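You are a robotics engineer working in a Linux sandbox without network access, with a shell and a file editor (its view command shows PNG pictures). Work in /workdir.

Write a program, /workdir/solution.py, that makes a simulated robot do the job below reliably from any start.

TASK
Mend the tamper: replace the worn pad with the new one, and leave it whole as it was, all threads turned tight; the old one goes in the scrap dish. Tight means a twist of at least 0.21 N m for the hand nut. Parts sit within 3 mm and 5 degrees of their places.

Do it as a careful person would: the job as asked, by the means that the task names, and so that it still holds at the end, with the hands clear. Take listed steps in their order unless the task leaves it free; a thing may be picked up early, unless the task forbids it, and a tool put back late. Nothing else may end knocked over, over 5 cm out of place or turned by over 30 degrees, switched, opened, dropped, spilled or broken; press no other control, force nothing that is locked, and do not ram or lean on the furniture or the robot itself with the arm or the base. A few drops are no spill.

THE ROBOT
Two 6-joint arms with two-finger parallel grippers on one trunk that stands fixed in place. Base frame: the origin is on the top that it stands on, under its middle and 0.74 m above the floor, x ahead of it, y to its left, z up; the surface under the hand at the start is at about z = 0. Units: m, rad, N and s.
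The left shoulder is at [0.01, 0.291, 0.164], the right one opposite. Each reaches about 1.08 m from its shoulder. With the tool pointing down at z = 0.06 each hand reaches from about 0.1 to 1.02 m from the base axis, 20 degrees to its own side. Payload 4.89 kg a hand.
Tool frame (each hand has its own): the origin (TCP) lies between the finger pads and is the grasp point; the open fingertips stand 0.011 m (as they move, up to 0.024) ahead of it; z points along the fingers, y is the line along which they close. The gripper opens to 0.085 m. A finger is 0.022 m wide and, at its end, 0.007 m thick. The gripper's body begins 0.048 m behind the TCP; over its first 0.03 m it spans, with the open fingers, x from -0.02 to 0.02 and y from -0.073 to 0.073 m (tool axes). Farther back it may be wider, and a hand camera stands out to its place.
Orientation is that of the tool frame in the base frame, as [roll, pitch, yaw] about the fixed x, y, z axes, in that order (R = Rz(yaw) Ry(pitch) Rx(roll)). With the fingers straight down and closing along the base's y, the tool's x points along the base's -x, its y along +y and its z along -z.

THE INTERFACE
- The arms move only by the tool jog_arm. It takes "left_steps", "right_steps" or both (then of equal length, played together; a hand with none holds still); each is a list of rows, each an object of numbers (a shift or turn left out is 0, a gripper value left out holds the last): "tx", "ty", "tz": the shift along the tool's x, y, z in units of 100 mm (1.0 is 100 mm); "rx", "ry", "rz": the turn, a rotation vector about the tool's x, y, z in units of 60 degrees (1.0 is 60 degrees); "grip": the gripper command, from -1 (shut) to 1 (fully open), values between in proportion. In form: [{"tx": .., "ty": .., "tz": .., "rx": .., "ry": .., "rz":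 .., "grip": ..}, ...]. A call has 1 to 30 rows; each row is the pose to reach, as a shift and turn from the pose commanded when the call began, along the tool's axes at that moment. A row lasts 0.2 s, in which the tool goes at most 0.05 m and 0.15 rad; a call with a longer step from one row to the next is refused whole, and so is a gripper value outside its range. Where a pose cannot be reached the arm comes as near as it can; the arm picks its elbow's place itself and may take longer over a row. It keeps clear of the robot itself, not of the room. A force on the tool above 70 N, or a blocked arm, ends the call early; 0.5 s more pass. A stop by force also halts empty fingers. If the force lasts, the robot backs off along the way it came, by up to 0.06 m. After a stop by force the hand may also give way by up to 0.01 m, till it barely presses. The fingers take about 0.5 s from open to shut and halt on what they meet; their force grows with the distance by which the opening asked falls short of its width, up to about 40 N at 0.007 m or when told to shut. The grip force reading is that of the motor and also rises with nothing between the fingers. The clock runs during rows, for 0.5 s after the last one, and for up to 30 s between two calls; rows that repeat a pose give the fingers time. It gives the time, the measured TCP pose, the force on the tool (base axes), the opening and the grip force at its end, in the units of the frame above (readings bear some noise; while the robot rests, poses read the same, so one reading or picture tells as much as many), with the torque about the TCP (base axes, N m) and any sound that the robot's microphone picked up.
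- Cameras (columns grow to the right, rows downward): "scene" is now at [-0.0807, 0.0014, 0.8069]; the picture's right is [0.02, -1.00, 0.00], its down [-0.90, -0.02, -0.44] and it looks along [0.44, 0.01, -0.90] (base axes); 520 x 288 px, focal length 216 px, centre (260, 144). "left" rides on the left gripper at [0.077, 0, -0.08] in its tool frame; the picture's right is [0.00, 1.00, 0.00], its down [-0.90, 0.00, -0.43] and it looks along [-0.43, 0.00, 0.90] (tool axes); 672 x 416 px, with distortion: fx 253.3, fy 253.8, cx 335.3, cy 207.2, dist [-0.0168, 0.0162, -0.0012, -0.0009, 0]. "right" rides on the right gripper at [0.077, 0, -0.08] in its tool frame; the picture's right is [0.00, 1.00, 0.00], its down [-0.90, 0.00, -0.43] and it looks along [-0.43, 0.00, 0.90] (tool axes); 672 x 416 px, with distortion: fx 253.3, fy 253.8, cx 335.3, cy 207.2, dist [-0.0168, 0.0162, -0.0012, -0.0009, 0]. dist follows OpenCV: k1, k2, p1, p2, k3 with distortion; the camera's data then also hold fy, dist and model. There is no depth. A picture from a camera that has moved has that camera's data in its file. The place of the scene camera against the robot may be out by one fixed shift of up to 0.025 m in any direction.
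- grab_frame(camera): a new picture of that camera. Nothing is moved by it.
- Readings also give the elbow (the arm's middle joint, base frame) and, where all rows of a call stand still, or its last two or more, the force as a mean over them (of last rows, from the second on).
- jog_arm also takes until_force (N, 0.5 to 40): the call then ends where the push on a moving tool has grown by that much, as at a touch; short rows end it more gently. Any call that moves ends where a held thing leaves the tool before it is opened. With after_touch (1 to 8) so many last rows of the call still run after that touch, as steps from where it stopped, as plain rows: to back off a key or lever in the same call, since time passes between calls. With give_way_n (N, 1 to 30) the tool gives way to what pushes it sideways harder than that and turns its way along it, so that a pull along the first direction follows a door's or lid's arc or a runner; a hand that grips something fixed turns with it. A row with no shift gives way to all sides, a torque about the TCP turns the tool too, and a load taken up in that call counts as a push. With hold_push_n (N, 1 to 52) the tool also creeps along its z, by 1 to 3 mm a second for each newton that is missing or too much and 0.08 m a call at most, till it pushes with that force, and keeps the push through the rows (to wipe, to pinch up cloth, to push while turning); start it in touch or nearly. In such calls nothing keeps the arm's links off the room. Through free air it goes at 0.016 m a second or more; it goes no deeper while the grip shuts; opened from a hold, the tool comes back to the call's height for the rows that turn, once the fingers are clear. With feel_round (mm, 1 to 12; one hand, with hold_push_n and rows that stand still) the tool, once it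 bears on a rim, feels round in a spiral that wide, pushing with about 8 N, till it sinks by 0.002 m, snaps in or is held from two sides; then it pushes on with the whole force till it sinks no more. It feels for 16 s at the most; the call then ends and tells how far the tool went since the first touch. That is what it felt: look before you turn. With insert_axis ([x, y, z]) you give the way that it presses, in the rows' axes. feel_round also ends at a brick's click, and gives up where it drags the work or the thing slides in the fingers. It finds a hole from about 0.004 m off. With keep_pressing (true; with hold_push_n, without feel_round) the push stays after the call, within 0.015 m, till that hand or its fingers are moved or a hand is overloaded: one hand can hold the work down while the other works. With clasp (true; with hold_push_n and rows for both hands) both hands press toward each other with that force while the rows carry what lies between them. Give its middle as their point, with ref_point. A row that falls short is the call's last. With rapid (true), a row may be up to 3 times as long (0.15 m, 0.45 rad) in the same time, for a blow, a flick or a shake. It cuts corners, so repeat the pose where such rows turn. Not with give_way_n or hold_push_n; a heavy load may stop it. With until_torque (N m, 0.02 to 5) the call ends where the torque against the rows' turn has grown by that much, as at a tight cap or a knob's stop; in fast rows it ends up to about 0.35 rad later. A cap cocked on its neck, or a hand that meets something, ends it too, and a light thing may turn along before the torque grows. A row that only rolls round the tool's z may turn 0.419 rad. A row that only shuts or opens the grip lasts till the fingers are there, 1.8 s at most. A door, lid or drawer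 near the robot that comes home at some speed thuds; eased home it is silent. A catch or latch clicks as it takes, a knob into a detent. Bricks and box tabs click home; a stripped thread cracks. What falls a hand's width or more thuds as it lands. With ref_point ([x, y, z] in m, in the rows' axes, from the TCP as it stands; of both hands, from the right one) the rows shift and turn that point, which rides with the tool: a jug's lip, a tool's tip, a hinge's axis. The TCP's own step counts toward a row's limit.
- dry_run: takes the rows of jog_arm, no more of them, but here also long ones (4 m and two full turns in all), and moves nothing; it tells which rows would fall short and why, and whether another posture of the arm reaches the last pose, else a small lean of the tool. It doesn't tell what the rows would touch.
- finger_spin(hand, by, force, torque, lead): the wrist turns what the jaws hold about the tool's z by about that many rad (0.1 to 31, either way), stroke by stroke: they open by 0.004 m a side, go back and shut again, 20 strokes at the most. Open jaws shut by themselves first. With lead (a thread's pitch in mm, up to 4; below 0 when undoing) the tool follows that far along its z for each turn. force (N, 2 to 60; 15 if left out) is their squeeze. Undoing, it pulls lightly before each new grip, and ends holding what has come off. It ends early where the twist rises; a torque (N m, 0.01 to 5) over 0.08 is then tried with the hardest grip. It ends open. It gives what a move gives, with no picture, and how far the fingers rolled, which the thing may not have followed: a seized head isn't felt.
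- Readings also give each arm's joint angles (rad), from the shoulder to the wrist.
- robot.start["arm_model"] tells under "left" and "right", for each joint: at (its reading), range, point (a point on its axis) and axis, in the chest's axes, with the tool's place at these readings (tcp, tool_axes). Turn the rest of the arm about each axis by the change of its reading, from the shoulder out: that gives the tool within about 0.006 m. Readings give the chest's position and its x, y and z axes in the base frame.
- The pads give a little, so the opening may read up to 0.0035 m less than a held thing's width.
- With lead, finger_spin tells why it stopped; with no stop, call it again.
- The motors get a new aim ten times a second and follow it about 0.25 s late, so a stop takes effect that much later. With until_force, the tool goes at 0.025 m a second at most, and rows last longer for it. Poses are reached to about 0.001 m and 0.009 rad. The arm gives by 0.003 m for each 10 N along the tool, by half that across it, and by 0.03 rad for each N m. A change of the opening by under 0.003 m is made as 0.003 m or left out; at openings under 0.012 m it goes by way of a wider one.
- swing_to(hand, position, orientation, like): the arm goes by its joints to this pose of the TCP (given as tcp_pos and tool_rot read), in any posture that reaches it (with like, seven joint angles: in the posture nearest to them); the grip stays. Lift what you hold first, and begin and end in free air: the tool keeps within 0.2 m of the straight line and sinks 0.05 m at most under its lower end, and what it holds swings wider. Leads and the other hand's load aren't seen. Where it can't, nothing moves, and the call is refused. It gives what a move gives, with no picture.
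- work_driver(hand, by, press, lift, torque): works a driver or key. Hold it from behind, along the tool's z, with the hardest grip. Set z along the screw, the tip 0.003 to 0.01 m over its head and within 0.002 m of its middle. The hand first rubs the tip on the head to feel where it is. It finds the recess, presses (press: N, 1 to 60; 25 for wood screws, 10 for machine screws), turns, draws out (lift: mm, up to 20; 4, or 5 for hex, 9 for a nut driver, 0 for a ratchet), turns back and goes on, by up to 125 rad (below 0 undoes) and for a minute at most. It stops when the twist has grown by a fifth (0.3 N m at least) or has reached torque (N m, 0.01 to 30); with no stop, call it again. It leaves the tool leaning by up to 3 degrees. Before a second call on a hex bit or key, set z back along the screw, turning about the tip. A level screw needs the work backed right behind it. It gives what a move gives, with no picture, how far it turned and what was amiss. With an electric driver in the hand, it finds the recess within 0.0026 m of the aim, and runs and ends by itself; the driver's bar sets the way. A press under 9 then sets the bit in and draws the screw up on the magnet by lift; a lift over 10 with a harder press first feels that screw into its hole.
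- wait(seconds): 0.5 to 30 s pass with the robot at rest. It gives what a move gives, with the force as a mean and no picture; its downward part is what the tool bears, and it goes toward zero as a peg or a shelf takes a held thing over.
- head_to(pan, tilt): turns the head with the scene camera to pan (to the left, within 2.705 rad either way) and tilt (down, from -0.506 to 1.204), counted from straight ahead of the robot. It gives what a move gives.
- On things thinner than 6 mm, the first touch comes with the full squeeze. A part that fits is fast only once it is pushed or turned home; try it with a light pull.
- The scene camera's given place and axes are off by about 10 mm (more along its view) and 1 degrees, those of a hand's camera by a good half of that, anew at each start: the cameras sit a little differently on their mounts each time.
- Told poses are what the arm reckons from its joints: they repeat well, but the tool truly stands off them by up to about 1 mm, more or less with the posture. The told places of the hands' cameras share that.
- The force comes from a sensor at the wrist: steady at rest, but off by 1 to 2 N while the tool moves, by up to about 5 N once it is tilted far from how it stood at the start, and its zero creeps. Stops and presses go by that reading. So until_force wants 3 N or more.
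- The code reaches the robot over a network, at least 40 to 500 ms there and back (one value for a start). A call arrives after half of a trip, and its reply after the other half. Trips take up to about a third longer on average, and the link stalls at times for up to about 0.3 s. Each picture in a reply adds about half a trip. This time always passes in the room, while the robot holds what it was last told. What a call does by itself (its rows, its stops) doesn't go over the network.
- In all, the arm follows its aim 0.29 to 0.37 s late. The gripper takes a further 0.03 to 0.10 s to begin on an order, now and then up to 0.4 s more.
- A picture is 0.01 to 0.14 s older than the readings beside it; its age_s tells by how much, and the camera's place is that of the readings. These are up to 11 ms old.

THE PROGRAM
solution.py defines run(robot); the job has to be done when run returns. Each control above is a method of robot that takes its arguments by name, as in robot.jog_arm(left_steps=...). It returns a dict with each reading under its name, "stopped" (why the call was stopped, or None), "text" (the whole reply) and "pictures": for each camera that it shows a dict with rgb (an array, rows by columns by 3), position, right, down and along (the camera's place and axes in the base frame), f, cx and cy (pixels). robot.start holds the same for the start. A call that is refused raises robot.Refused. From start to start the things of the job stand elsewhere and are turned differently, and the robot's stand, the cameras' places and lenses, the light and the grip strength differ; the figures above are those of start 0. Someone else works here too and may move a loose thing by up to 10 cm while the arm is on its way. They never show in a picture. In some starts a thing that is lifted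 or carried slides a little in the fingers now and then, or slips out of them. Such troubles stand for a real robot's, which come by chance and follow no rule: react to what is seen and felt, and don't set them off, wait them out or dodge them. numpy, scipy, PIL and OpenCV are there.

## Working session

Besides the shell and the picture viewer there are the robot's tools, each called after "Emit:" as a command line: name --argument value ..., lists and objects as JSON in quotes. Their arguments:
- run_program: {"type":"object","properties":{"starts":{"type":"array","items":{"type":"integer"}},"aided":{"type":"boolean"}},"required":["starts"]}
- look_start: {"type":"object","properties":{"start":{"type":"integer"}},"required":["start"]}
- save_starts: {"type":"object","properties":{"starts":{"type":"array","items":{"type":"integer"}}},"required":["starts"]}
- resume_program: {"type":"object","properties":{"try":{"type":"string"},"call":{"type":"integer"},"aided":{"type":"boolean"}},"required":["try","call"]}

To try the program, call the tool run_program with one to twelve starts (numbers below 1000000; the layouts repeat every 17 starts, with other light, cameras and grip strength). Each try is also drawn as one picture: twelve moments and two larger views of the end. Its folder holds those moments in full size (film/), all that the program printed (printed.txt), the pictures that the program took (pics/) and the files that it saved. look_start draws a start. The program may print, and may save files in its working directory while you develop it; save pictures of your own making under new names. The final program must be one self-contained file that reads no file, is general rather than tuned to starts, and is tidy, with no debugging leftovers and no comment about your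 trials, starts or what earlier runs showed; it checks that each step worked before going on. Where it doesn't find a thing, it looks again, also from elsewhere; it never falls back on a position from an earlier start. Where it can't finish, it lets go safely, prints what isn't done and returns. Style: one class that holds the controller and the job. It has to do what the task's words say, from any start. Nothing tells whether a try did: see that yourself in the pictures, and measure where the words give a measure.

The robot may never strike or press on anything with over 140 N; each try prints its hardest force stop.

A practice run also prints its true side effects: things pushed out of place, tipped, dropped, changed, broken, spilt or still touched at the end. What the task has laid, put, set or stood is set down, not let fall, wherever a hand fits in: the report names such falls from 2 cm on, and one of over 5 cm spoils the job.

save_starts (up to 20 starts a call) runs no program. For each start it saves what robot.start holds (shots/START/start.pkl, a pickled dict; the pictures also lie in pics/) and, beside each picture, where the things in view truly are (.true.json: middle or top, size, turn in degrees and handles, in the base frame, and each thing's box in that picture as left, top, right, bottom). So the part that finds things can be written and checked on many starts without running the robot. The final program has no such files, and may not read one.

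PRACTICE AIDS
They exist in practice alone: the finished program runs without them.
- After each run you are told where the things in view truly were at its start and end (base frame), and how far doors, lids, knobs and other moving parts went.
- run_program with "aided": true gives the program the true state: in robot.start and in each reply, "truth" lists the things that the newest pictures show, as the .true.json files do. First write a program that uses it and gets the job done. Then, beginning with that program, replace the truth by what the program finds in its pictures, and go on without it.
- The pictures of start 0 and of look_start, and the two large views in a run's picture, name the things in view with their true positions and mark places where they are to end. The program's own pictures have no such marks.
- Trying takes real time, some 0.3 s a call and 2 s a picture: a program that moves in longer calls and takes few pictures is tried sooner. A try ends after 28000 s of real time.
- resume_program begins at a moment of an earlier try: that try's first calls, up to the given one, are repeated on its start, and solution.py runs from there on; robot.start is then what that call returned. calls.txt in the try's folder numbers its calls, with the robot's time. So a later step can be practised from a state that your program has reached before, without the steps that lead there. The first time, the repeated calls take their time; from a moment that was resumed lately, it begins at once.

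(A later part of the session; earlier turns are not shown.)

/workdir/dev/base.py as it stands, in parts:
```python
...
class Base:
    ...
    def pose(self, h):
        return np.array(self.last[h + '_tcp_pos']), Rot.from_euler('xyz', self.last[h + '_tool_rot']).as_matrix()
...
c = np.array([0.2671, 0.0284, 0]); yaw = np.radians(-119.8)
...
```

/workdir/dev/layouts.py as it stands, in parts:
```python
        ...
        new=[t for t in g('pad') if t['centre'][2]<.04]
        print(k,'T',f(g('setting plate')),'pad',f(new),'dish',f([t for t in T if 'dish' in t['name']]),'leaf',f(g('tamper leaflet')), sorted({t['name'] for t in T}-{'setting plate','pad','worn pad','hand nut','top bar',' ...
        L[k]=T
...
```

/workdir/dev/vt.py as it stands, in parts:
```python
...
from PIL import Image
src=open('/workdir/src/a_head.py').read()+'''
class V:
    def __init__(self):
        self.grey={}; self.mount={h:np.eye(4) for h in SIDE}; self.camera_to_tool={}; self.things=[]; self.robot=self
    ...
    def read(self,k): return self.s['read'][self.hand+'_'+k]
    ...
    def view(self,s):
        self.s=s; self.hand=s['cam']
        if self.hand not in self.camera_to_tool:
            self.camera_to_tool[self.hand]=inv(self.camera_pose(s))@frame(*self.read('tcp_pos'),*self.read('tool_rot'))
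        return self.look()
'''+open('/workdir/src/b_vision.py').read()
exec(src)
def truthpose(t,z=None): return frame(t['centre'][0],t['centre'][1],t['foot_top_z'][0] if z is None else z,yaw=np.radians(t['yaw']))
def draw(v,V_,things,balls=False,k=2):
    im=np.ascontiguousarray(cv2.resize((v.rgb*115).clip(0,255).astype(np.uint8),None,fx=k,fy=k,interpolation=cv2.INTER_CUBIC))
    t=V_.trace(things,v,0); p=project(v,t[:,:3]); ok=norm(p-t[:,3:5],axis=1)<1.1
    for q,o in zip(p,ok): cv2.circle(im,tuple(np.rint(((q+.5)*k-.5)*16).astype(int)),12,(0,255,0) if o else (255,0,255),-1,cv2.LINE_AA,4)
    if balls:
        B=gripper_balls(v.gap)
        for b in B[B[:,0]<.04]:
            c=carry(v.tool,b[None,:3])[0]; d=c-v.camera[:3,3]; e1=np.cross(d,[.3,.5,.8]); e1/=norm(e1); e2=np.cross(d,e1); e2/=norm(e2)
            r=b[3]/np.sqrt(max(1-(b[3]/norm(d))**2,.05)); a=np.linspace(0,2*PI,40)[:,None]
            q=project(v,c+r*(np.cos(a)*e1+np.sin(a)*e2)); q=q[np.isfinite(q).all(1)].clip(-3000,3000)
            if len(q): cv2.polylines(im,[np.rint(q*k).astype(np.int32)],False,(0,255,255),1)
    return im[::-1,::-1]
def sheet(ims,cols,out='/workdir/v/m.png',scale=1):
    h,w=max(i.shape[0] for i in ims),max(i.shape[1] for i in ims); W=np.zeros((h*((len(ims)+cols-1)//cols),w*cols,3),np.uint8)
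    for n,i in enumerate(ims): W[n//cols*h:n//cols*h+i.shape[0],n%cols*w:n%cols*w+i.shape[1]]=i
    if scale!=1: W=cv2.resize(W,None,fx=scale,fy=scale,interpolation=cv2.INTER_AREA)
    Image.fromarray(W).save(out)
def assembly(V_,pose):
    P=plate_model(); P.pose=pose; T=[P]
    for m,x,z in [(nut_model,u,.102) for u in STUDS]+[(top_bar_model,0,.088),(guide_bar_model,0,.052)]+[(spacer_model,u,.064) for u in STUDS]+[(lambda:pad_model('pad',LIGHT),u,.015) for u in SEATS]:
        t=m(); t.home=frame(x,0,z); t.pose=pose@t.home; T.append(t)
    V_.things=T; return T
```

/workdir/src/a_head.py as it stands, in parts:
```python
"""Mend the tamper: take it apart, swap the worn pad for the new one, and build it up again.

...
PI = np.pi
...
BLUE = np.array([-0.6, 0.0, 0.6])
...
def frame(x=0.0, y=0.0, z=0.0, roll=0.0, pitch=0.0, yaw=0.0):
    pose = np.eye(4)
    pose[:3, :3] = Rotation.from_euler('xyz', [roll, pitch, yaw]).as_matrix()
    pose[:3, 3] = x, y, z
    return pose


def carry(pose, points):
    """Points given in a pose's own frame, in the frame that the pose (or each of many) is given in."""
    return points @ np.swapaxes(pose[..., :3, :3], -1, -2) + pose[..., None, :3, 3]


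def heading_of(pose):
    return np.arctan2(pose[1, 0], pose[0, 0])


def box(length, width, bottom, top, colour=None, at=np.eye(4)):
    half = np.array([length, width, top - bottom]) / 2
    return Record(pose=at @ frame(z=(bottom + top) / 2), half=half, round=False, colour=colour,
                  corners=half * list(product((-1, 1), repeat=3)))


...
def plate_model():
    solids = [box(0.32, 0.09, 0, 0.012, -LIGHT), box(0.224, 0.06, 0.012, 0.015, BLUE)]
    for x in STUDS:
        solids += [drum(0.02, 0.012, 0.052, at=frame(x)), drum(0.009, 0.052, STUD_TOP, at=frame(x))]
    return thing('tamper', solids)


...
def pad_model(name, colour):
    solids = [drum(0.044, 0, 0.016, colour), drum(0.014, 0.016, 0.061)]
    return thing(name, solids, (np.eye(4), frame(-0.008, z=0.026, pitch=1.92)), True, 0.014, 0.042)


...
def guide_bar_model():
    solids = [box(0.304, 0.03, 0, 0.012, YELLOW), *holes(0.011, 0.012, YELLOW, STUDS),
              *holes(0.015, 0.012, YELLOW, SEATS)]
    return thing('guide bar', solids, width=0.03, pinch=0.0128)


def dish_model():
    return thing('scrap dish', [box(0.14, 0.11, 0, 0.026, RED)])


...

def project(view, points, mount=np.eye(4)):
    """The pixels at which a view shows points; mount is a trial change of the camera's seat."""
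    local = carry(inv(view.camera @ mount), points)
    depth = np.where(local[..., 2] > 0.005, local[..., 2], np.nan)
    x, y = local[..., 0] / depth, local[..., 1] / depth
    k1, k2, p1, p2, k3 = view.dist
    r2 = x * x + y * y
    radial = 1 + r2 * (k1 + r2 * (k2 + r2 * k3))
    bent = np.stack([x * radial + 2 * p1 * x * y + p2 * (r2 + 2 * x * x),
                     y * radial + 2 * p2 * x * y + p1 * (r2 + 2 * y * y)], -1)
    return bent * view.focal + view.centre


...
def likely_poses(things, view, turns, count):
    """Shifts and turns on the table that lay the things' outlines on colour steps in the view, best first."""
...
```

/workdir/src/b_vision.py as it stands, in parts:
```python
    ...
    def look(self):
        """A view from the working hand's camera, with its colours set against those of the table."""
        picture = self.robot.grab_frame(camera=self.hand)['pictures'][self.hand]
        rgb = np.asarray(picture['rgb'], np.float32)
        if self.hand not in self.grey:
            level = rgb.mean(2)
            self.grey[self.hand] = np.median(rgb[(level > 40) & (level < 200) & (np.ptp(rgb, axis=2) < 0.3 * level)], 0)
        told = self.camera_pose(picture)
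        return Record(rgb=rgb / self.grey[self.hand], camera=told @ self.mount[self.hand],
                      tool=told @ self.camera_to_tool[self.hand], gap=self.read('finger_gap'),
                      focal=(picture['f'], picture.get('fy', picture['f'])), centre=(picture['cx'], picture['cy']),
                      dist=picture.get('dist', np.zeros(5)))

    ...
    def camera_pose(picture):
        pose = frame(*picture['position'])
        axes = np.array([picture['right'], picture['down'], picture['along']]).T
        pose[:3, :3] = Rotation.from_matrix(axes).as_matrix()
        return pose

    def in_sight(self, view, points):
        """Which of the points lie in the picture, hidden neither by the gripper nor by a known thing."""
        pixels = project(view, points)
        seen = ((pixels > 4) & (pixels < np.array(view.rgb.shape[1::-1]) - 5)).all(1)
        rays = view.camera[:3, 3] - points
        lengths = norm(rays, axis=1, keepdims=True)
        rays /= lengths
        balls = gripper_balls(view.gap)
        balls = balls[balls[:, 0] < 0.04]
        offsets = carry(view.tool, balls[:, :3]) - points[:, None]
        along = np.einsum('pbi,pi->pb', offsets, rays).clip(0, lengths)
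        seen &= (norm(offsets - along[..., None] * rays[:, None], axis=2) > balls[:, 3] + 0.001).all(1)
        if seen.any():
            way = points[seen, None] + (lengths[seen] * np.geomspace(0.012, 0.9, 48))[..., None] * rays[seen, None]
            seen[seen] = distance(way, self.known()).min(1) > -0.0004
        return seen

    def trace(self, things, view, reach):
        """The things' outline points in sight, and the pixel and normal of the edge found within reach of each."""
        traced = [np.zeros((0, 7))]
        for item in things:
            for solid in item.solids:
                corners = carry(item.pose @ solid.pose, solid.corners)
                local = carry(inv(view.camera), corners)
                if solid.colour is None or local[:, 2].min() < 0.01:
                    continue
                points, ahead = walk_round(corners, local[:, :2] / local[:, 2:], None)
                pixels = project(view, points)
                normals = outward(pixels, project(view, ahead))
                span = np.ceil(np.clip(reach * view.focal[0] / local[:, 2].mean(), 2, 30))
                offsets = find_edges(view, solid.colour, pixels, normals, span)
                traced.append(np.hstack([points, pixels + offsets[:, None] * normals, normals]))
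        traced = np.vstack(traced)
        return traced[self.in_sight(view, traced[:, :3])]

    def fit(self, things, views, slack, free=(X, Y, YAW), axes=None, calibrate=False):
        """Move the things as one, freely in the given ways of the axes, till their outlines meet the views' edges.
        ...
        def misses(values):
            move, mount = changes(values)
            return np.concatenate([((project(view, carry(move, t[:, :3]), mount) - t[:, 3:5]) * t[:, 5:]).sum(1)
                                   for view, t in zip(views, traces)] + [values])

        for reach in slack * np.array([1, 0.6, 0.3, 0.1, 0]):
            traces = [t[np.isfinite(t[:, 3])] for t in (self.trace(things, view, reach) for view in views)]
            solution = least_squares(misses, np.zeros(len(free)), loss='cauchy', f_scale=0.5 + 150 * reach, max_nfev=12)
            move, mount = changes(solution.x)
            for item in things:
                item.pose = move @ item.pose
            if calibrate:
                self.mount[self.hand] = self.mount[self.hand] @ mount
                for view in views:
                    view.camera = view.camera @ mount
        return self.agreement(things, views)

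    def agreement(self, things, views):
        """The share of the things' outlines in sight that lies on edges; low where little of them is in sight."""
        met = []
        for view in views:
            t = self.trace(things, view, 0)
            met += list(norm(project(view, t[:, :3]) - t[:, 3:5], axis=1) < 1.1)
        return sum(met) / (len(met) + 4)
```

View /workdir/v/m.png

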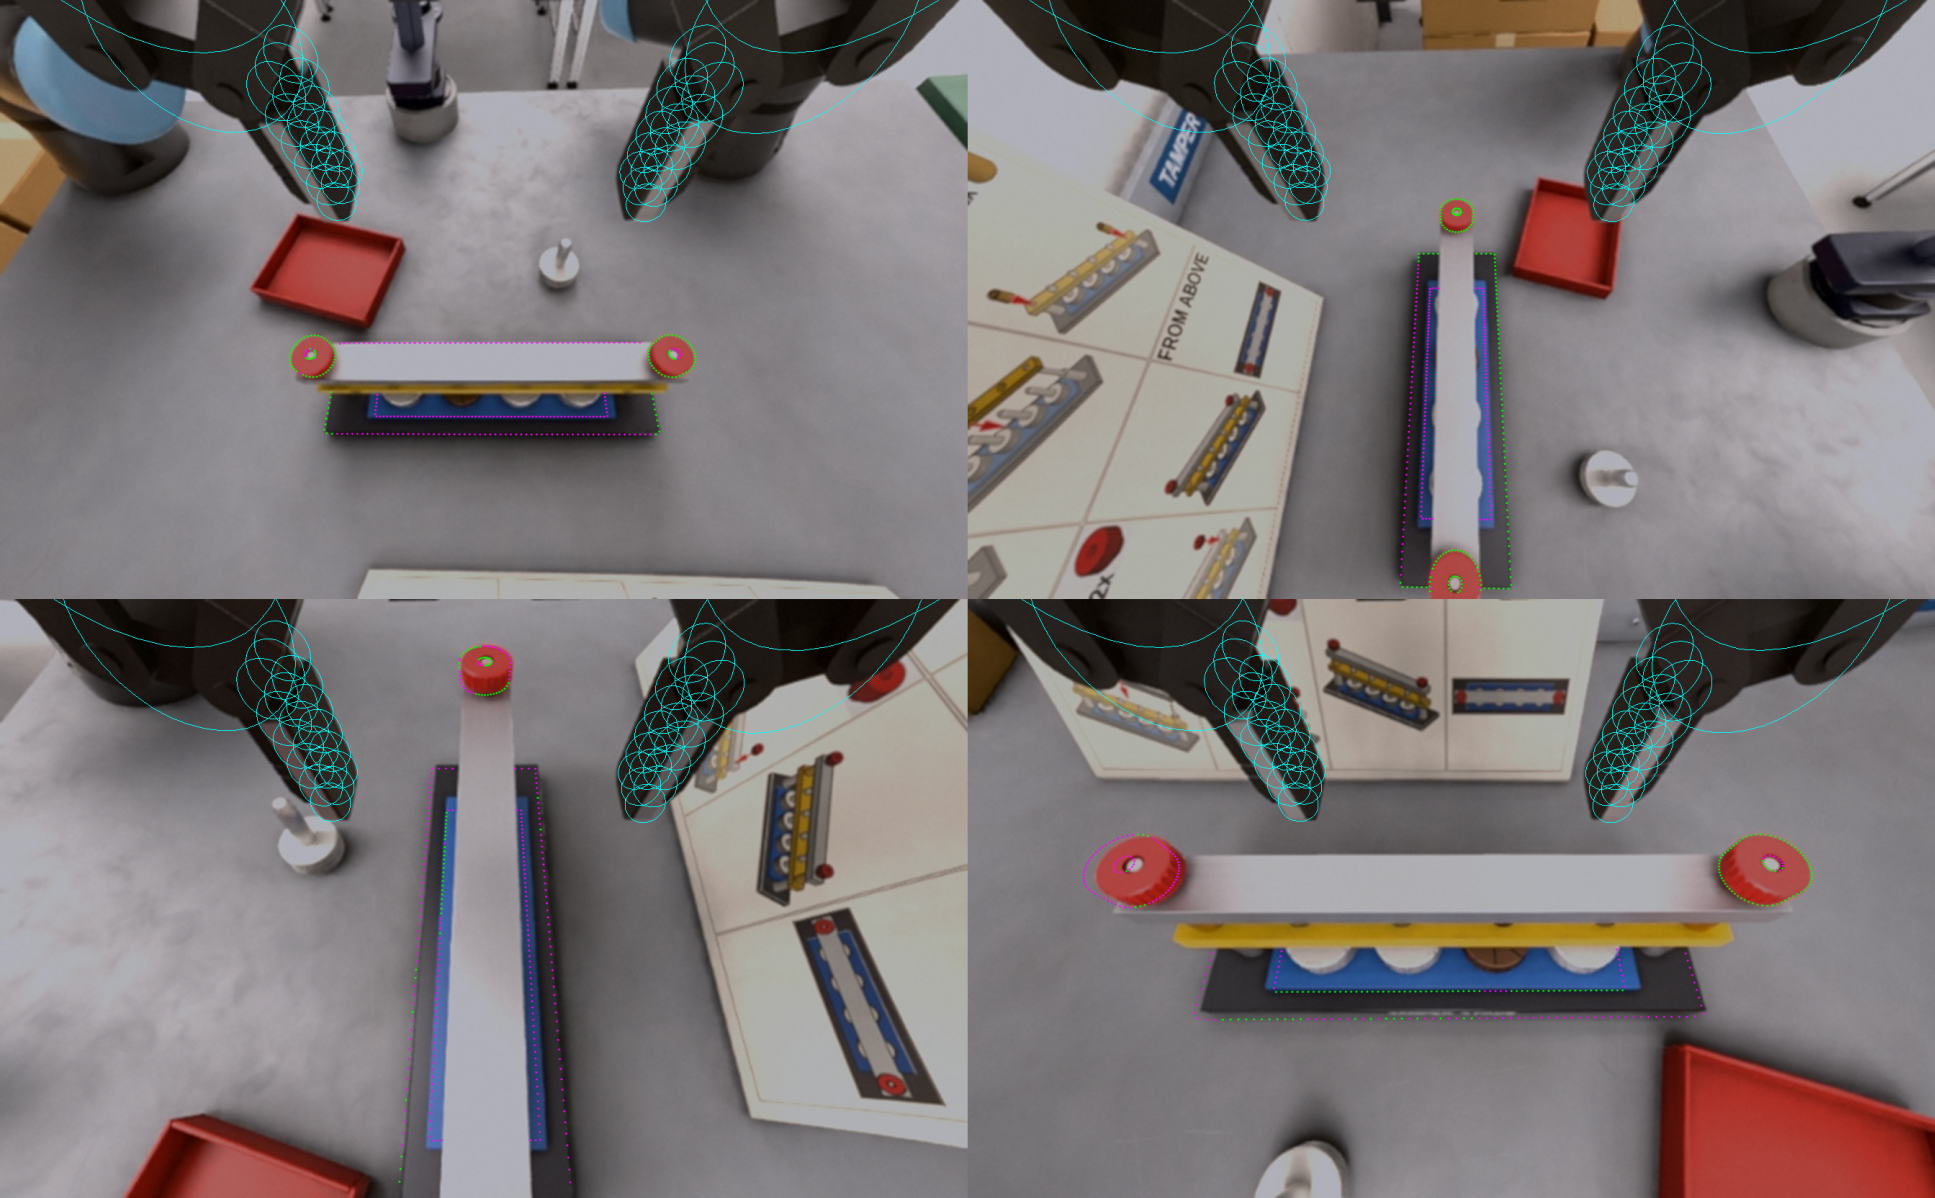

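```bash
cd /workdir; cat > dev/dims.py <<'E'
exec(open('/workdir/dev/vt.py').read())
def dims(v,T,views,vary,reaches,pose=True,cal=True):
    """vary: list of (solids, keys) keys from L W D B T"""
    marks=[(t,s) for t in T for s in t.solids if s.colour is not None]
    names=[(i,k) for i,(ss,ks) in enumerate(vary) for k in ks]
    for reach in reaches:
        D=[]
        for vi,view in enumerate(views):
            for t,s in marks:
                tr=v.trace([Record(pose=t.pose,solids=[s])],view,reach); tr=tr[np.isfinite(tr[:,3])]
                if len(tr): D.append((view,t,s,carry(inv(t.pose@s.pose),tr[:,:3])/np.maximum(s.half,1e-9),tr))
        def geo(s,x):
            h=s.half.copy(); dz=0
            for (i,k),d in zip(names,x):
                if any(s is q for q in vary[i][0]):
                    if k in'LD':h[0]+=d/2
                    if k in'WD':h[1]+=d/2
                    if k=='T':h[2]+=d/2;dz+=d/2
                    if k=='B':h[2]-=d/2;dz+=d/2
                    if k=='Z':dz+=d
            return h,dz
        A=frame(*T[0].pose[:3,3])
        def mv(x): return A@frame(x[0]*pose,x[1]*pose,yaw=x[2]*10*pose)@inv(A),frame(*(x[3:6]*cal),*(x[6:9]*2*cal))
        def res(x):
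            x=x*1e-3; m,M=mv(x); o=[]
            for view,t,s,u,tr in D:
                h,dz=geo(s,x[9:]); P=carry(m@t.pose@s.pose,u*h+[0,0,dz])
                o.append(((project(view,P,M)-tr[:,3:5])*tr[:,5:]).sum(1))
            return np.concatenate(o+[x*200])
        r=least_squares(res,np.zeros(9+len(names)),loss='cauchy',f_scale=.5+150*reach,max_nfev=25); x=r.x*1e-3; m,M=mv(x)
        for t in T: t.pose=m@t.pose
        for view in views: view.camera=view.camera@M
        v.mount[v.hand]=v.mount[v.hand]@M
        for s in {id(s):s for t,s in marks}.values():
            h,dz=geo(s,x[9:]); s.corners=s.corners/np.maximum(s.half,1e-9)*h; s.half=h; s.pose=s.pose@frame(z=dz)
    return ' '.join('%s%.1f'%(k,1000*dict(L=2*s.half[0],W=2*s.half[1],D=2*s.half[0],T=s.pose[2,3]+s.half[2],B=s.pose[2,3]-s.half[2],Z=s.pose[2,3])[k]) for i,k in names for s in vary[i][0][:1])+' med %.2f'%np.median(abs(r.fun))
if __name__=='__main__':
  for k in (1,3,5,8,9,13):
    S=pickle.load(open(f'/workdir/runs/009_start{k}/shots.pkl','rb'))
    for h in ('right','left'):
        v=V(); ss=[s for s in S if s['cam']==h and s['tag'] in('overview','cal')]
        views=[v.view(s) for s in ss]
        T=assembly(v,np.eye(4)); P=next(likely_poses(T[:3],views[0],np.arange(60)*PI/60,1)); T=assembly(v,P)
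        for t in T[3:]:
            for s in t.solids: s.colour=None
        T[0].solids[1]=box(.24,.064,.012,.015,BLUE)
        v.fit(T,views[:5],.025,calibrate=True); v.fit(T,views,.015,calibrate=True)
        o=dims(v,T,views,[([T[0].solids[0]],'LWT'),([T[0].solids[1]],'LWT'),([T[1].solids[0],T[2].solids[0]],'DB'),([T[1].solids[2],T[2].solids[2]],'D')],(.006,.004,.002,0,0))
        M=v.mount[h]; print(k,h,o,np.round(M[:3,3]*1000,1),np.round(np.degrees(Rotation.from_matrix(M[:3,:3]).as_rotvec()),2),'q %.2f'%v.agreement(T,views),flush=True)
E
python3 dev/dims.py
```

```text
1 right L321.4 W90.3 T15.7 L237.1 W64.6 T21.8 D30.3 B6.2 D7.5 med 0.36 [ 8.2 -1.7 -5.3] [-0.21 -0.77  0.44] q 0.63
1 left L309.5 W88.8 T19.1 L227.5 W62.1 T28.3 D29.0 B7.5 D6.4 med 0.51 [16.8  0.9 26.2] [ 0.89 -1.92 -1.  ] q 0.51
3 right L306.9 W85.2 T25.8 L229.6 W62.1 T26.8 D30.8 B6.2 D8.6 med 0.33 [ 14.  -16.1   9.6] [-1.49 -1.47 -0.31] q 0.49
3 left L318.5 W89.8 T16.4 L235.9 W64.3 T22.3 D29.7 B5.7 D6.4 med 0.41 [ 3.2 -4.1 -2.1] [-0.08  0.14 -0.38] q 0.63
5 right L313.4 W87.6 T19.3 L232.0 W63.3 T24.5 D30.1 B6.5 D7.7 med 0.27 [-4.5 -9.6  6.7] [-0.78  0.46  0.21] q 0.61
5 left L297.0 W90.9 T29.1 L219.4 W64.5 T35.7 D28.5 B8.7 D6.7 med 0.50 [-39.5  -5.4  11.2] [-0.66  4.45  1.66] q 0.40
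8 right L313.2 W88.2 T19.0 L229.7 W62.2 T27.1 D29.9 B6.8 D7.7 med 0.37 [-5.2 -9.4 21.9] [-0.23  0.98 -0.74] q 0.67
8 left L314.8 W88.6 T18.4 L214.8 W58.4 T40.7 D29.9 B6.9 D7.8 med 0.32 [ 5.4  1.1 28.3] [ 0.35 -2.06  3.77] q 0.65
9 right L310.6 W90.9 T14.0 L235.1 W64.4 T17.9 D28.5 B9.3 D7.6 med 0.35 [32.9 16.8 20.5] [ 2.44 -3.81 -0.23] q 0.55
9 left L331.7 W91.0 T13.1 L245.9 W65.6 T16.9 D29.9 B6.7 D7.8 med 0.45 [-12.9 -10.2 -27.6] [-1.39  1.72 -1.59] q 0.59
13 right L309.1 W88.5 T26.9 L230.1 W62.0 T31.5 D29.3 B7.0 D6.3 med 0.58 [-20.1  -2.1   0.9] [-0.75  2.41 -0.68] q 0.46
13 left L325.8 W92.5 T11.0 L236.9 W64.1 T21.3 D30.0 B7.1 D7.1 med 0.45 [ 6.1  1.5 -7.7] [-0.03 -0.29 -1.35] q 0.71
```

```bash
cd /workdir; cat > dev/t4.py <<'E'
exec(open('/workdir/dev/vt.py').read())
for k,h in ((3,'left'),(3,'right'),(5,'left'),(9,'left'),(13,'left')):
    S=pickle.load(open(f'/workdir/runs/009_start{k}/shots.pkl','rb'))
    v=V(); ss=[s for s in S if s['cam']==h and s['tag'] in('overview','cal')]
    views=[v.view(s) for s in ss]
    tr=[t for s in ss for t in s['truth'] if t['name']=='hand nut']; n=np.unique([t['centre'] for t in tr],axis=0)
    n=n[[0,-1]]; c=n.mean(0); d=n[1]-n[0]
    T=assembly(v,frame(c[0],c[1],yaw=np.arctan2(d[1],d[0])))
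    for t in T[:1]+T[3:]:
        for s in t.solids: s.colour=None
    for sl,vs in ((.02,views[:5]),(.01,views),(.01,views),(.005,views)):
        q=v.fit(T,vs,sl,calibrate=True); M=v.mount[h]
        print(k,h,'%.2f'%q,np.round(M[:3,3]*1000,1),np.round(np.degrees(Rotation.from_matrix(M[:3,:3]).as_rotvec()),2),np.round((T[0].pose[:2,3]-c[:2])*1000,1),round(np.degrees(heading_of(T[0].pose)-np.arctan2(d[1],d[0])),2))
    for s,w in zip(ss,views):
        o=[]
        for t in T[1:3]:
            one=Record(pose=t.pose,solids=t.solids[:1]); a=v.trace([one],w,.004); a=a[np.isfinite(a[:,3])]
            if len(a)>10:
                r=((a[:,3:5]-project(w,a[:,:3]))*a[:,5:]).sum(1); o.append(np.round(least_squares(lambda x:np.c_[a[:,5:],np.ones(len(a))]@x-r,[0,0,0],loss='cauchy',f_scale=.5).x,1))
        rd=frame(*s['read'][h+'_tcp_pos'],*s['read'][h+'_tool_rot']); e=inv(rd)@w.tool
        print('   age',s.get('age_s'),'moved since reading',np.round(e[:3,3]*1000,1),np.round(np.degrees(Rotation.from_matrix(e[:3,:3]).as_rotvec()),2),*o)
print({k:v for k,v in ss[0].items() if k not in('rgb','read','truth')})
E
python3 dev/t4.py
```

```text
3 left 0.94 [-0.2 -0.1 -2. ] [ 0.45  0.58 -0.17] [0.1 1.4] 0.28
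3 left 0.71 [ 0.7 -2.9 -1.7] [ 0.    0.44 -0.23] [0.2 1.3] 0.28
3 left 0.71 [ 0.7 -2.9 -1.7] [ 0.    0.44 -0.24] [0.2 1.3] 0.29
3 left 0.71 [ 0.6 -2.9 -1.7] [ 0.01  0.45 -0.22] [0.2 1.3] 0.28
   age 0.033 moved since reading [-0.  0.  0.] [-0. -0. -0.] [-0.3  0.1 -0. ] [0.  0.3 0.2]
   age 0.036 moved since reading [-0.1 -1.   0.2] [-0.2  -0.01 -0.12] [-0.4 -0.5  0.1] [ 0.4 -0.3  0. ]
   age 0.043 moved since reading [ 0.6 -0.6 -0.1] [-0.18 -0.07 -0.03] [ 0.1 -0.2  0. ] [ 0.2 -1.1  1. ]
   age 0.04 moved since reading [ 0.4  0.2 -0.2] [-0.15 -0.02 -0.02] [ 0.3 -0.6  0.1] [ 0.1 -0.8  0. ]
   age 0.05 moved since reading [-0.6 -0.2 -0.2] [-0.18 -0.09  0.12] [ 0.3 -0.4  0.6] [ 0.1  0.  -0.1]
   age 0.054 moved since reading [-0.4 -0.1 -0.3] [-0.09 -0.02  0.05] [-1.5  1.   0.1]
   age 0.051 moved since reading [ 0.4  0.2 -0.2] [-0.16 -0.08 -0.03] [-0.   0.1  0.1] [-6.3  0.1 -1.1]
   age 0.044 moved since reading [ 0.3 -0.8 -0.2] [-0.17 -0.07  0.01] [-2.1  1.   0.3]
   age 0.031 moved since reading [-0.1 -1.  -0. ] [-0.17 -0.06  0.  ] [-6.6  0.  -1. ] [0.4 0.2 0.2]
3 right 0.98 [ 2.7 -5.8  3.7] [-0.13  0.36 -0.28] [1.3 0.6] 0.16
3 right 0.52 [  7.3 -15.8   7.8] [-1.98  0.28 -0.49] [1.3 0.7] 0.21
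3 right 0.56 [  6.  -10.7   7.1] [-0.09  0.38  0.7 ] [1.3 0.7] -1.21
3 right 0.56 [  6.1 -10.7   7.1] [-0.09  0.37  0.69] [1.3 0.7] -1.2
   age 0.039 moved since reading [-0.  0.  0.] [-0.  0.  0.] [ 1.3  0.4 -0.2] [-0.8 -1.  -0.3]
   age 0.045 moved since reading [1.3 0.4 0.1] [ 0.1  -0.11  0.01] [ 3.2 -4.5 -1.5] [ 3.1 -4.4 -0.1]
   age 0.038 moved since reading [-0.1 -0.3 -0.1] [ 0.14 -0.07  0.11] [ 3.2 -2.  -0.2] [ 2.9 -5.2 -1.1]
   age 0.025 moved since reading [ 0.8 -1.4 -0.1] [ 0.08 -0.1   0.1 ] [ 3.3 -4.6  0.2] [ 3.7 -4.8 -1.4]
   age 0.028 moved since reading [ 1.9 -0.7  0.3] [0.21 0.04 0.12] [ 2.7 -5.1 -1.1] [ 2.1 -0.8  0.1]
   age 0.035 moved since reading [ 1.9 -1.   0.5] [ 0.22 -0.08 -0.  ] [-0.1 -0.   0.1] [ 0.3 -0.  -0. ]
   age 0.022 moved since reading [ 0.2 -1.7  0.4] [ 0.19 -0.06  0.09] [-0.3  0.2  0. ]
   age 0.039 moved since reading [-0.1 -0.2  0.5] [ 0.09 -0.02 -0.05] [ 0.   0.1 -0. ] [-0.  -0.   0.2]
   age 0.046 moved since reading [1.3 0.6 0.6] [ 0.17 -0.08 -0.04] [-0.1 -0.1  0.1]
5 left 0.96 [-9.8 -3.9  7.1] [-0.4  -0.38  0.91] [-0.3  0.7] -0.16
5 left 0.44 [-24.4 -14.1   6.1] [-2.51  1.75  2.57] [-0.3  0.7] -1.67
5 left 0.44 [-25.5 -13.6   6.4] [-2.39  1.94  2.58] [-0.2  0.7] -1.58
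5 left 0.44 [-26.6 -13.    6.8] [-2.24  2.14  2.54] [-0.2  0.7] -1.44
   age 0.031 moved since reading [-0.  0.  0.] [-0.  0. -0.] [ 0.  -0.1  0.1]
   age 0.038 moved since reading [ 0.  -0.4  0.1] [-0.2  -0.   -0.16] [0.1 0.3 0.5] [-0.7  0.2 -0.6]
   age 0.048 moved since reading [ 0.5 -0.   0.3] [-0.19 -0.06 -0.02] [-1.4  2.2 -0.1] [-7.5 -3.9  2.8]
   age 0.029 moved since reading [0.2 0.3 0.2] [-0.2  -0.01 -0.14] [-0.9  0.1 -0.4] [0.3 0.2 0.5]
   age 0.029 moved since reading [-0.3  0.1  0.3] [-0.23 -0.03 -0.  ] [-7.2 -3.4  2.9] [-1.3  2.5 -0. ]
   age 0.029 moved since reading [-0.3 -0.1 -0. ] [-0.11 -0.03 -0.06] [ 0.6  1.  -3.3]
   age 0.043 moved since reading [0.1 0.3 0. ] [-0.16  0.01 -0.09] [0.1 0.2 0.3] [-0.6  1.3 -0.3]
   age 0.019 moved since reading [0.5 0.2 0.2] [-0.19 -0.01 -0.14] [-3.1 -1.4 -0.4]
   age 0.033 moved since reading [ 0.  -0.5 -0. ] [-0.18  0.02 -0.06] [-1.7  0.1  1.5] [ 0.6 -0.  -0.2]
9 left 0.99 [ -3.   -3.4 -14.3] [-0.08  0.01  0.42] [ 0.2 -0.2] -0.4
9 left 0.48 [ -8.4 -12.1 -19.8] [-2.19  0.9   1.61] [ 0.1 -0. ] -0.9
9 left 0.50 [-16.1  -7.4 -28.2] [-0.32  2.46 -0.8 ] [0.2 0. ] 1.27
9 left 0.53 [-10.7  -7.  -28.7] [-0.27  1.39 -1.98] [0.2 0.1] 2.73
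   age 0.123 moved since reading [ 0. -0.  0.] [-0.  0.  0.]
   age 0.109 moved since reading [ 1.1  0.3 -0.1] [-0.33  0.06  0.02] [-1.6  0.5  0.3] [ -1.1 -13.7  -2.4]
   age 0.099 moved since reading [0.4 0.8 0. ] [-0.3  -0.05  0.02] [-7.3 -5.1 -1.5] [ 4.1 -2.9 -0.1]
   age 0.123 moved since reading [-0.1  0.2 -0. ] [-0.28 -0.    0.08] [-2.3  0.4  0.2]
   age 0.111 moved since reading [ 0.3 -0.5  0.3] [-0.24  0.06  0.1 ] [ 3.9 -3.4 -0.2] [-7.4 -5.6 -1.9]
   age 0.128 moved since reading [ 0.2 -0.6  0.2] [-0.27  0.03 -0.06] [-0.2  0.   0.1] [ 0.1 -0.  -0.2]
   age 0.108 moved since reading [0.1 0.3 0.3] [-0.25 -0.07 -0.11] [  2.1 -22.2  16.5] [ 0.  -0.2 -0. ]
   age 0.109 moved since reading [0.6 1.  0.3] [-0.37 -0.02 -0.21] [ 0.2  0.2 -0. ] [ 0.3 -0.2  0.2]
   age 0.109 moved since reading [0.8 0.  0.6] [-0.25 -0.01 -0.18] [ 0.1  0.1 -0. ] [-1.8  1.6 -0.3]
13 left 0.99 [ 2.9  0.3 -3.8] [-0.17 -0.2  -0.11] [-0.2  0.3] -0.6
13 left 0.71 [ 5.1  0.8 -7.9] [-0.24 -0.13 -0.68] [-0.   0.3] -0.08
13 left 0.71 [ 5.1  0.8 -7.9] [-0.24 -0.14 -0.68] [-0.   0.3] -0.08
13 left 0.71 [ 5.1  0.8 -7.9] [-0.24 -0.13 -0.69] [-0.   0.3] -0.07
   age 0.1 moved since reading [0. 0. 0.] [-0.  0. -0.] [ 0.5 -0.   0. ] [-1.3  0.5 -0.1]
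   age 0.1 moved since reading [ 0.9 -1.6  0.2] [ 0.01  0.12 -0.19] [-0.1  0.5  0.2] [3.4 0.1 0. ]
   age 0.081 moved since reading [ 1.3 -0.4  0.3] [-0.06  0.08  0.18] [ 2.1 -2.9  0.6] [1.2 1.4 0. ]
   age 0.097 moved since reading [0.4 0.1 0.3] [-0.16 -0.    0.08] [ 3.6 -0.1 -0. ] [-0.2  0.   0.2]
   age 0.099 moved since reading [-0.1 -1.   0.4] [-0.01 -0.07  0.19] [ 1.4  1.4 -0. ] [ 2.2 -3.2  0.7]
   age 0.104 moved since reading [ 0.  -0.9 -0.2] [0.05 0.03 0.1 ] [-0.2 -0.   0.1]
   age 0.089 moved since reading [ 0.3 -0.4  0.4] [-0.1  -0.07 -0.04] [-0.1  0.   0.1] [ 0.1 -0.  -0.2]
   age 0.101 moved since reading [ 1.2 -0.8  0.5] [-0.26  0.08 -0.13] [-0.1 -0.7  0. ]
   age 0.096 moved since reading [ 0.8 -1.4  0.3] [ 0.02  0.04 -0.17] [ 0.1 -0.  -0.1] [ 0.1 -0.   0.1]
{'position': array([0.3863, 0.2004, 0.4858]), 'right': array([-0.003 ,  1.    , -0.0023]), 'down': array([ 1.    ,  0.003 , -0.0069]), 'along': array([-0.0069, -0.0023, -1.    ]), 'f': 253.3, 'cx': 335.3, 'cy': 207.2, 'fy': 253.8, 'dist': array([-0.0168,  0.0162, -0.0012, -0.0009,  0.    ]), 'model': 'radial', 'age_s': 0.1, 'tag': 'overview', 'cam': 'left'}
```

```bash
cd /workdir; python3 - <<'E'
import re
a=open('src/a_head.py').read(); b=open('src/b_vision.py').read()
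a=a.replace('''def project(view, points, mount=np.eye(4)):
    """The pixels at which a view shows points; mount is a trial change of the camera's seat."""
    local = carry(inv(view.camera @ mount), points)''','''def camera_of(view):
    return view.told @ view.mount


def project(view, points, remount=np.eye(4)):
    """The pixels at which a view shows points; remount is a trial change of the camera's seat."""
    local = carry(inv(camera_of(view) @ remount), points)''')
b=b.replace("camera=told @ self.mount[self.hand],","told=told, mount=self.mount[self.hand],")
b=b.replace("view.camera[:3, 3]","camera_of(view)[:3, 3]").replace("inv(view.camera)","inv(camera_of(view))")
b=b.replace('''            if calibrate:
                self.mount[self.hand] = self.mount[self.hand] @ mount
                for view in views:
                    view.camera = view.camera @ mount
''','''            views[0].mount[:] = views[0].mount @ remount
''').replace("move, mount = ","move, remount = ").replace("t[:, :3]), mount)","t[:, :3]), remount)")
open('src/a_head.py','w').write(a); open('src/b_vision.py','w').write(b)
t=open('dev/vt.py').read().replace("v.camera[:3,3]","camera_of(v)[:3,3]"); 
t=t.replace("self.camera_to_tool[self.hand]=inv(self.camera_pose(s))@frame(*self.read('tcp_pos'),*self.read('tool_rot'))","st=pickle.load(open('/workdir/shots/%d/start.pkl'%self.k,'rb')); self.camera_to_tool[self.hand]=inv(self.camera_pose(st['pictures'][self.hand]))@frame(*st[self.hand+'_tcp_pos'],*st[self.hand+'_tool_rot'])").replace("def __init__(self):","def __init__(self,k=0):\n        self.k=k")
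open('dev/vt.py','w').write(t)
d=open('dev/dims.py').read().replace("        for view in views: view.camera=view.camera@M\n        v.mount[v.hand]=v.mount[v.hand]@M","        v.mount[v.hand][:]=v.mount[v.hand]@M").replace("v=V()","v=V(k)")
open('dev/dims.py','w').write(d)
E
python3 dev/dims.py
```

```text
1 right L319.1 W90.2 T14.8 L235.6 W64.3 T22.4 D29.7 B6.6 D7.4 med 0.27 [ 1.1  1.1 -3.3] [0.28 0.29 0.54] q 0.81
1 left L317.3 W90.1 T16.2 L236.0 W64.3 T21.6 D29.8 B6.7 D7.6 med 0.25 [ 4.1 -1.5 13.3] [-0.01  0.17 -0.73] q 0.83
3 right L318.3 W89.5 T15.5 L235.8 W64.2 T21.6 D29.9 B6.9 D7.3 med 0.20 [ 2.3 -4.7  3.3] [ 0.11  0.42 -0.16] q 0.81
3 left L319.3 W89.7 T14.7 L235.6 W64.4 T22.3 D30.2 B7.1 D6.7 med 0.23 [-0.9 -1.  -2.5] [ 0.3   0.69 -0.09] q 0.80
5 right L318.8 W89.6 T15.1 L234.9 W64.0 T23.0 D29.8 B6.8 D7.5 med 0.23 [-1.  -4.2  2.6] [-0.15 -0.12  0.13] q 0.79
5 left L319.6 W89.6 T14.4 L235.2 W64.1 T23.1 D29.9 B7.0 D7.1 med 0.23 [-10.   -3.7   6.8] [-0.34 -0.34  0.8 ] q 0.80
8 right L318.2 W89.7 T16.2 L235.6 W64.0 T22.0 D29.7 B6.8 D7.6 med 0.24 [-1.6 -4.9 10.6] [-0.14  0.13  0.36] q 0.89
8 left L315.6 W89.4 T17.6 L235.6 W64.0 T21.9 D29.8 B6.9 D7.8 med 0.23 [-0.  -0.3 13.6] [-0.01 -0.09  0.03] q 0.90
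9 right L315.9 W89.5 T17.5 L235.7 W64.3 T21.8 D29.6 B6.7 D7.9 med 0.24 [ 7.1  1.7 10.1] [-0.37  0.38 -0.  ] q 0.93
9 left L316.4 W88.7 T19.0 L236.0 W64.4 T21.1 D29.7 B6.8 D7.5 med 0.24 [ -2.6  -3.8 -14.5] [-0.17 -0.06  0.4 ] q 0.88
13 right L317.8 W88.9 T15.5 L235.7 W64.5 T22.5 D29.8 B6.7 D7.2 med 0.28 [-5.3  0.2 -0.8] [-0.12 -0.1  -0.31] q 0.80
13 left L319.4 W90.3 T15.0 L234.8 W63.5 T23.3 D29.9 B7.0 D7.4 med 0.24 [ 2.7  0.2 -4.3] [-0.18 -0.08 -0.47] q 0.85
```

```bash
cd /workdir; sed -i 's/box(0.32, 0.09, 0, 0.012, -LIGHT), box(0.224, 0.06, 0.012, 0.015, BLUE)/box(0.319, 0.0897, 0, 0.015, -LIGHT), box(0.2356, 0.0642, 0.015, 0.022, BLUE)/; s/drum(0.02, 0.012, 0.052/drum(0.02, 0.015, 0.052/' src/a_head.py
python3 - <<'E'
import pickle,numpy as np
from PIL import Image
S=pickle.load(open('runs/008_start0/shots.pkl','rb'))
ims=[Image.fromarray(S[i]['rgb']).rotate(180) for i in (33,38,46,53)]
W=Image.new('RGB',(1344,832))
for n,i in enumerate(ims): W.paste(i,((n%2)*672,(n//2)*416))
W.resize((1750,1083),Image.LANCZOS).save('v/m.png')
E
```

```text
(no output)
```

View /workdir/v/m.png

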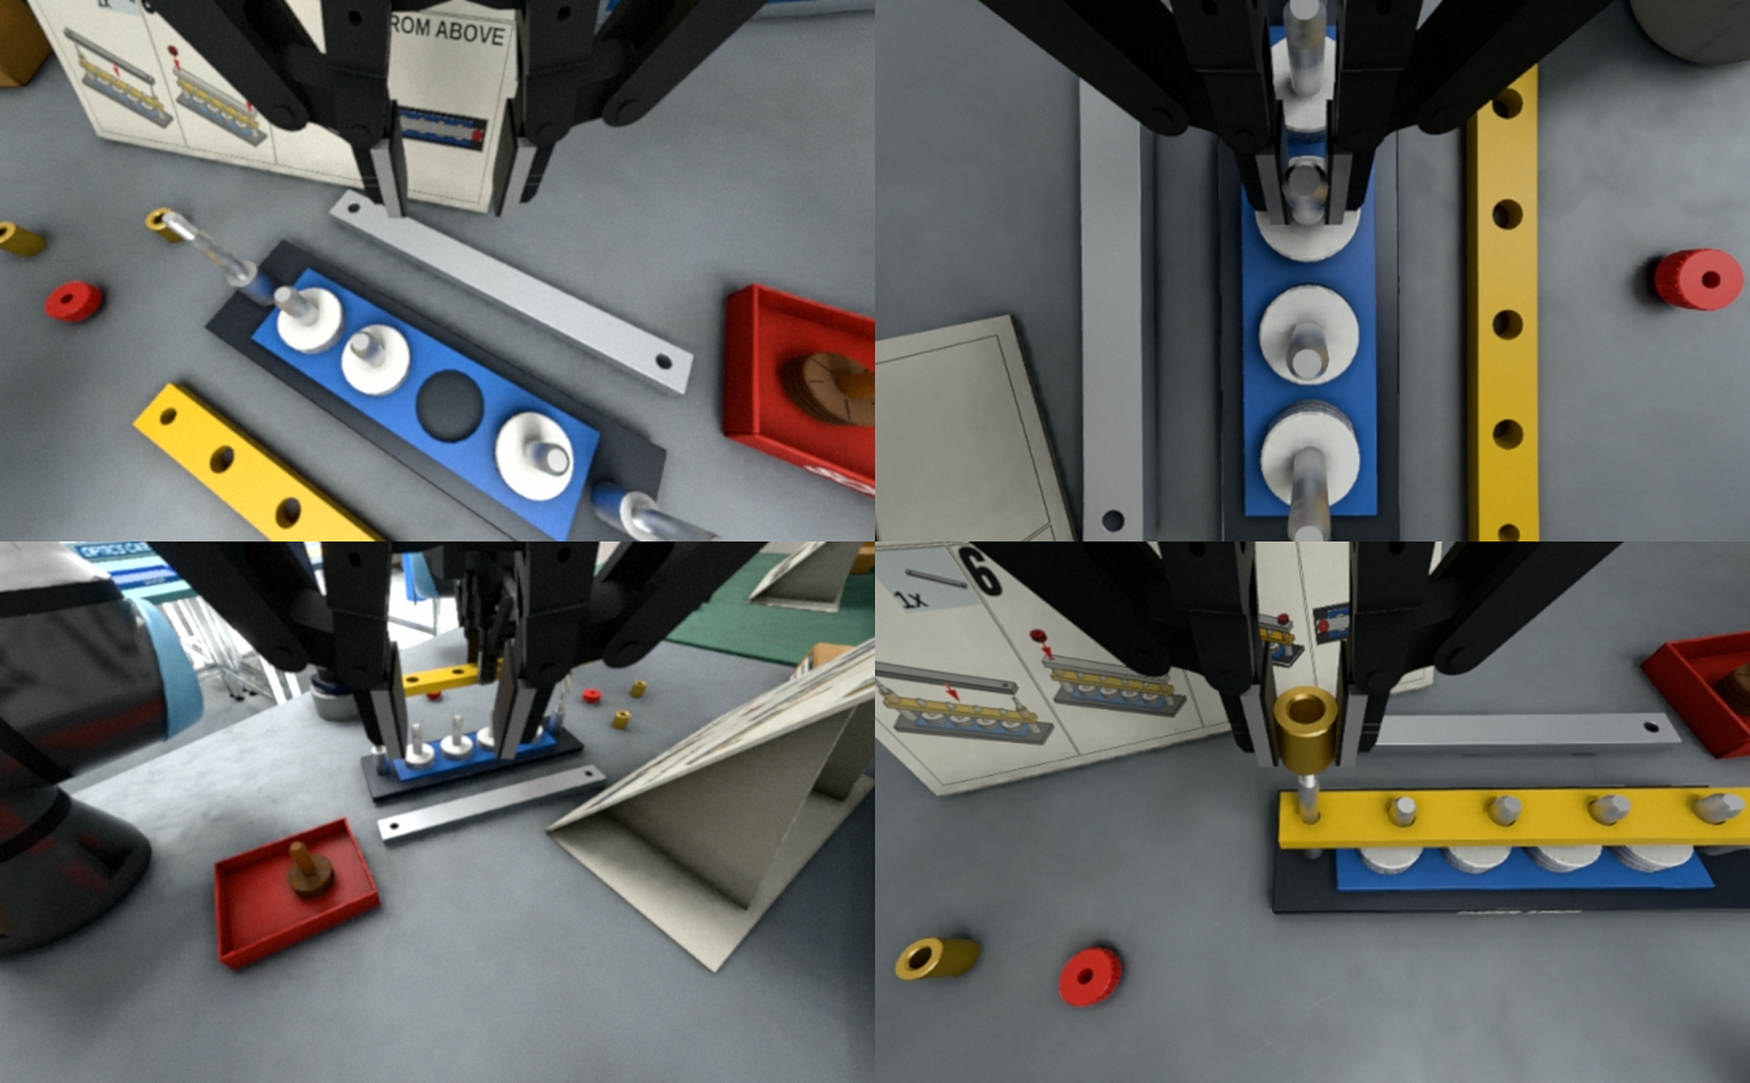

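```bash
cd /workdir; cat > dev/t5.py <<'E'
__name__='x'
exec(open('/workdir/dev/dims.py').read())
S=pickle.load(open('/workdir/runs/008_start0/shots.pkl','rb')); S3=pickle.load(open('/workdir/runs/003_start0/shots.pkl','rb'))
v=V(0); o=v.view(S[25]); 
TP=frame(.2671,.0284,yaw=np.radians(-119.8))
T=assembly(v,TP)
for t in T[3:]:
    for s in t.solids: s.colour=None
for s in S3[:8]: s.setdefault('cam','left'); s.setdefault('read',S[25]['read'])
cal=[v.view(s) for s in S3[:8]]
print(v.fit(T,cal,.01,calibrate=True),v.fit(T,cal,.003,calibrate=True)); M=v.mount['left']; print(np.round(M[:3,3]*1000,1),np.round(np.degrees(Rotation.from_matrix(M[:3,:3]).as_rotvec()),2),T[0].pose[:2,3],np.degrees(heading_of(T[0].pose)))
T=assembly(v,T[0].pose); B=[T[0]]+T[7:]; v.things=B
for t in B[1:]: t.solids[0].colour=None
views=[v.view(S[i]) for i in (22,23,24,25,40,41,17,16)]
print(v.fit(B,views,.004,calibrate=True)); print(np.round(M[:3,3]*1000,1),np.round(np.degrees(Rotation.from_matrix(M[:3,:3]).as_rotvec()),2),T[0].pose[:2,3],np.degrees(heading_of(T[0].pose)))
for w,i in zip(views,(22,23,24,25,40,41,17,16)):
    keep=[t.pose for t in B]; q=v.fit(B,[w],.004); e=inv(keep[0])@B[0].pose; print(i,'%.2f'%q,np.round(e[:2,3]*1000,2),round(np.degrees(heading_of(e)),2))
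    for t,k in zip(B,keep): t.pose=k
def part(model,name,idx,vary,near=None,z=None):
    t=model(); tr=[x for i in idx for x in S[i]['truth'] if x['name']==name and 'centre' in x]
    if near is not None: tr.sort(key=lambda x:norm(np.subtract(x['centre'][:2],near)))
    t.pose=truthpose(tr[0],z); v.things=B[:1]+[t]; vs=[v.view(S[i]) for i in idx]
    q=v.fit([t],vs,.005); print(name,'q %.2f'%q,np.round((t.pose[:2,3]-tr[0]['centre'][:2])*1000,1),[round(v.agreement([t],[w]),2) for w in vs],dims(v,[t],vs,vary(t.solids),(.003,.002,0,0),cal=False),'q %.2f'%v.agreement([t],vs)); return t,vs
ims=[]
t,vs=part(guide_bar_model,'guide bar',(25,41,42,38,40),lambda s:[(s[:1],'LW'),(s[1:3],'D'),(s[3:],'D')]); ims.append(draw(vs[1],v,[t]))
t,vs=part(top_bar_model,'top bar',(22,25,41,64,65,66),lambda s:[(s[:1],'LW'),(s[2:],'D')]); ims.append(draw(vs[3],v,[t]))
t,vs=part(spacer_model,'spacer',(48,49,50),lambda s:[(s[:1],'DT'),(s[1:],'D')],(.40,.25)); ims.append(draw(vs[2],v,[t]))
t,vs=part(nut_model,'hand nut',(48,50,72,73),lambda s:[(s[:1],'DTB'),(s[2:],'D')],(.33,.3))
t,vs=part(lambda:pad_model('pad',LIGHT),'pad',(25,34,35),lambda s:[(s[:1],'DT')],(.138,.306)); ims.append(draw(vs[1],v,[t]))
t,vs=part(lambda:pad_model('pad',LIGHT),'pad',(22,23,24,25,40,41),lambda s:[(s[:1],'DT')],(.281,.052))
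t,vs=part(lambda:pad_model('pad',YELLOW),'worn pad',(22,23,24,25),lambda s:[(s[:1],'DT')]); ims.append(draw(vs[0],v,[t]))
t,vs=part(dish_model,'scrap dish',(25,41,64),lambda s:[(s[:1],'LWT')],z=0)
t,vs=part(leaflet_model,'tamper leaflet',(25,22,48,64),lambda s:[(s,'L')],z=0); print(np.degrees(heading_of(t.pose))); ims.append(draw(vs[0],v,[t]))
sheet(ims,2,scale=.62)
print([x for x in S[25]['truth'] if x['name'] in('tamper leaflet','scrap dish')])
E
python3 dev/t5.py
```

```text
0.857952246054229 0.8571428571428571
[-3.7  0.4  0. ] [0.36 0.27 0.23] [0.26614948 0.02642746] -119.75930257705451
0.8360732738374824
[-2.4  0.9  0.4] [0.3  0.19 0.21] [0.26672271 0.02704935] -119.7826292980224
22 0.87 [-0.47 -0.07] 0.01
23 0.82 [0.17 0.13] -0.03
24 0.87 [ 0.3  -0.09] 0.0
25 0.90 [-0.42 -0.  ] -0.01
40 0.79 [-0.14  0.  ] -0.07
41 0.82 [0.14 0.16] -0.11
17 0.81 [0.27 0.01] 0.04
16 0.75 [-0.93  0.01] 0.03
guide bar q 0.97 [-0.3 -1.2] [np.float64(0.92), np.float64(0.98), np.float64(0.98), np.float64(0.98), np.float64(0.92)] L303.7 W30.2 D9.1 D14.9 med 0.18 q 0.98
top bar q 0.99 [-0.5 -1. ] [np.float64(0.98), np.float64(0.96), np.float64(0.97), np.float64(0.98), np.float64(0.96), np.float64(0.97)] L304.3 W30.3 D10.4 med 0.14 q 0.99
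spacer q 0.73 [-0.2 -0.1] [np.float64(0.82), np.float64(0.74), np.float64(0.62)] D21.6 T24.3 D10.9 med 0.30 q 0.88
hand nut q 0.91 [-0.4 -0.2] [np.float64(0.89), np.float64(0.88), np.float64(0.87), np.float64(0.88)] D30.4 T16.3 B7.2 D8.0 med 0.25 q 0.97
pad q 0.97 [-0.2 -0.5] [np.float64(0.85), np.float64(0.94), np.float64(0.96)] D44.0 T19.0 med 0.13 q 0.97
pad q 0.71 [-0.  -0.4] [np.float64(0.49), np.float64(0.91), np.float64(0.32), np.float64(0.79), np.float64(0.82), np.float64(0.56)] D44.1 T18.7 med 0.15 q 0.98
worn pad q 0.83 [-0.1 -1.2] [np.float64(0.46), np.float64(0.95), np.float64(0.68), np.float64(0.83)] D43.6 T18.3 med 0.14 q 0.98
scrap dish q 0.86 [-0.5 -1.8] [np.float64(0.77), np.float64(0.89), np.float64(0.86)] L138.8 W109.4 T25.9 med 0.17 q 0.91
tamper leaflet q 0.47 [ 2.7 -1.8] [np.float64(0.43), np.float64(0.48), np.float64(0.37), np.float64(0.56)] L422.0 med 0.28 q 0.48
-104.40327604929239
[{'name': 'scrap dish', 'top': [0.259, -0.265, 0.004], 'size': [0.128, 0.098], 'yaw': -112.0}, {'name': 'tamper leaflet', 'centre': [0.562, 0.147, 0.133], 'size': [0.42, 0.193, 0.265], 'yaw': -104.0, 'tilt': 0, 'foot_top_z': [0.0, 0.265]}]
```

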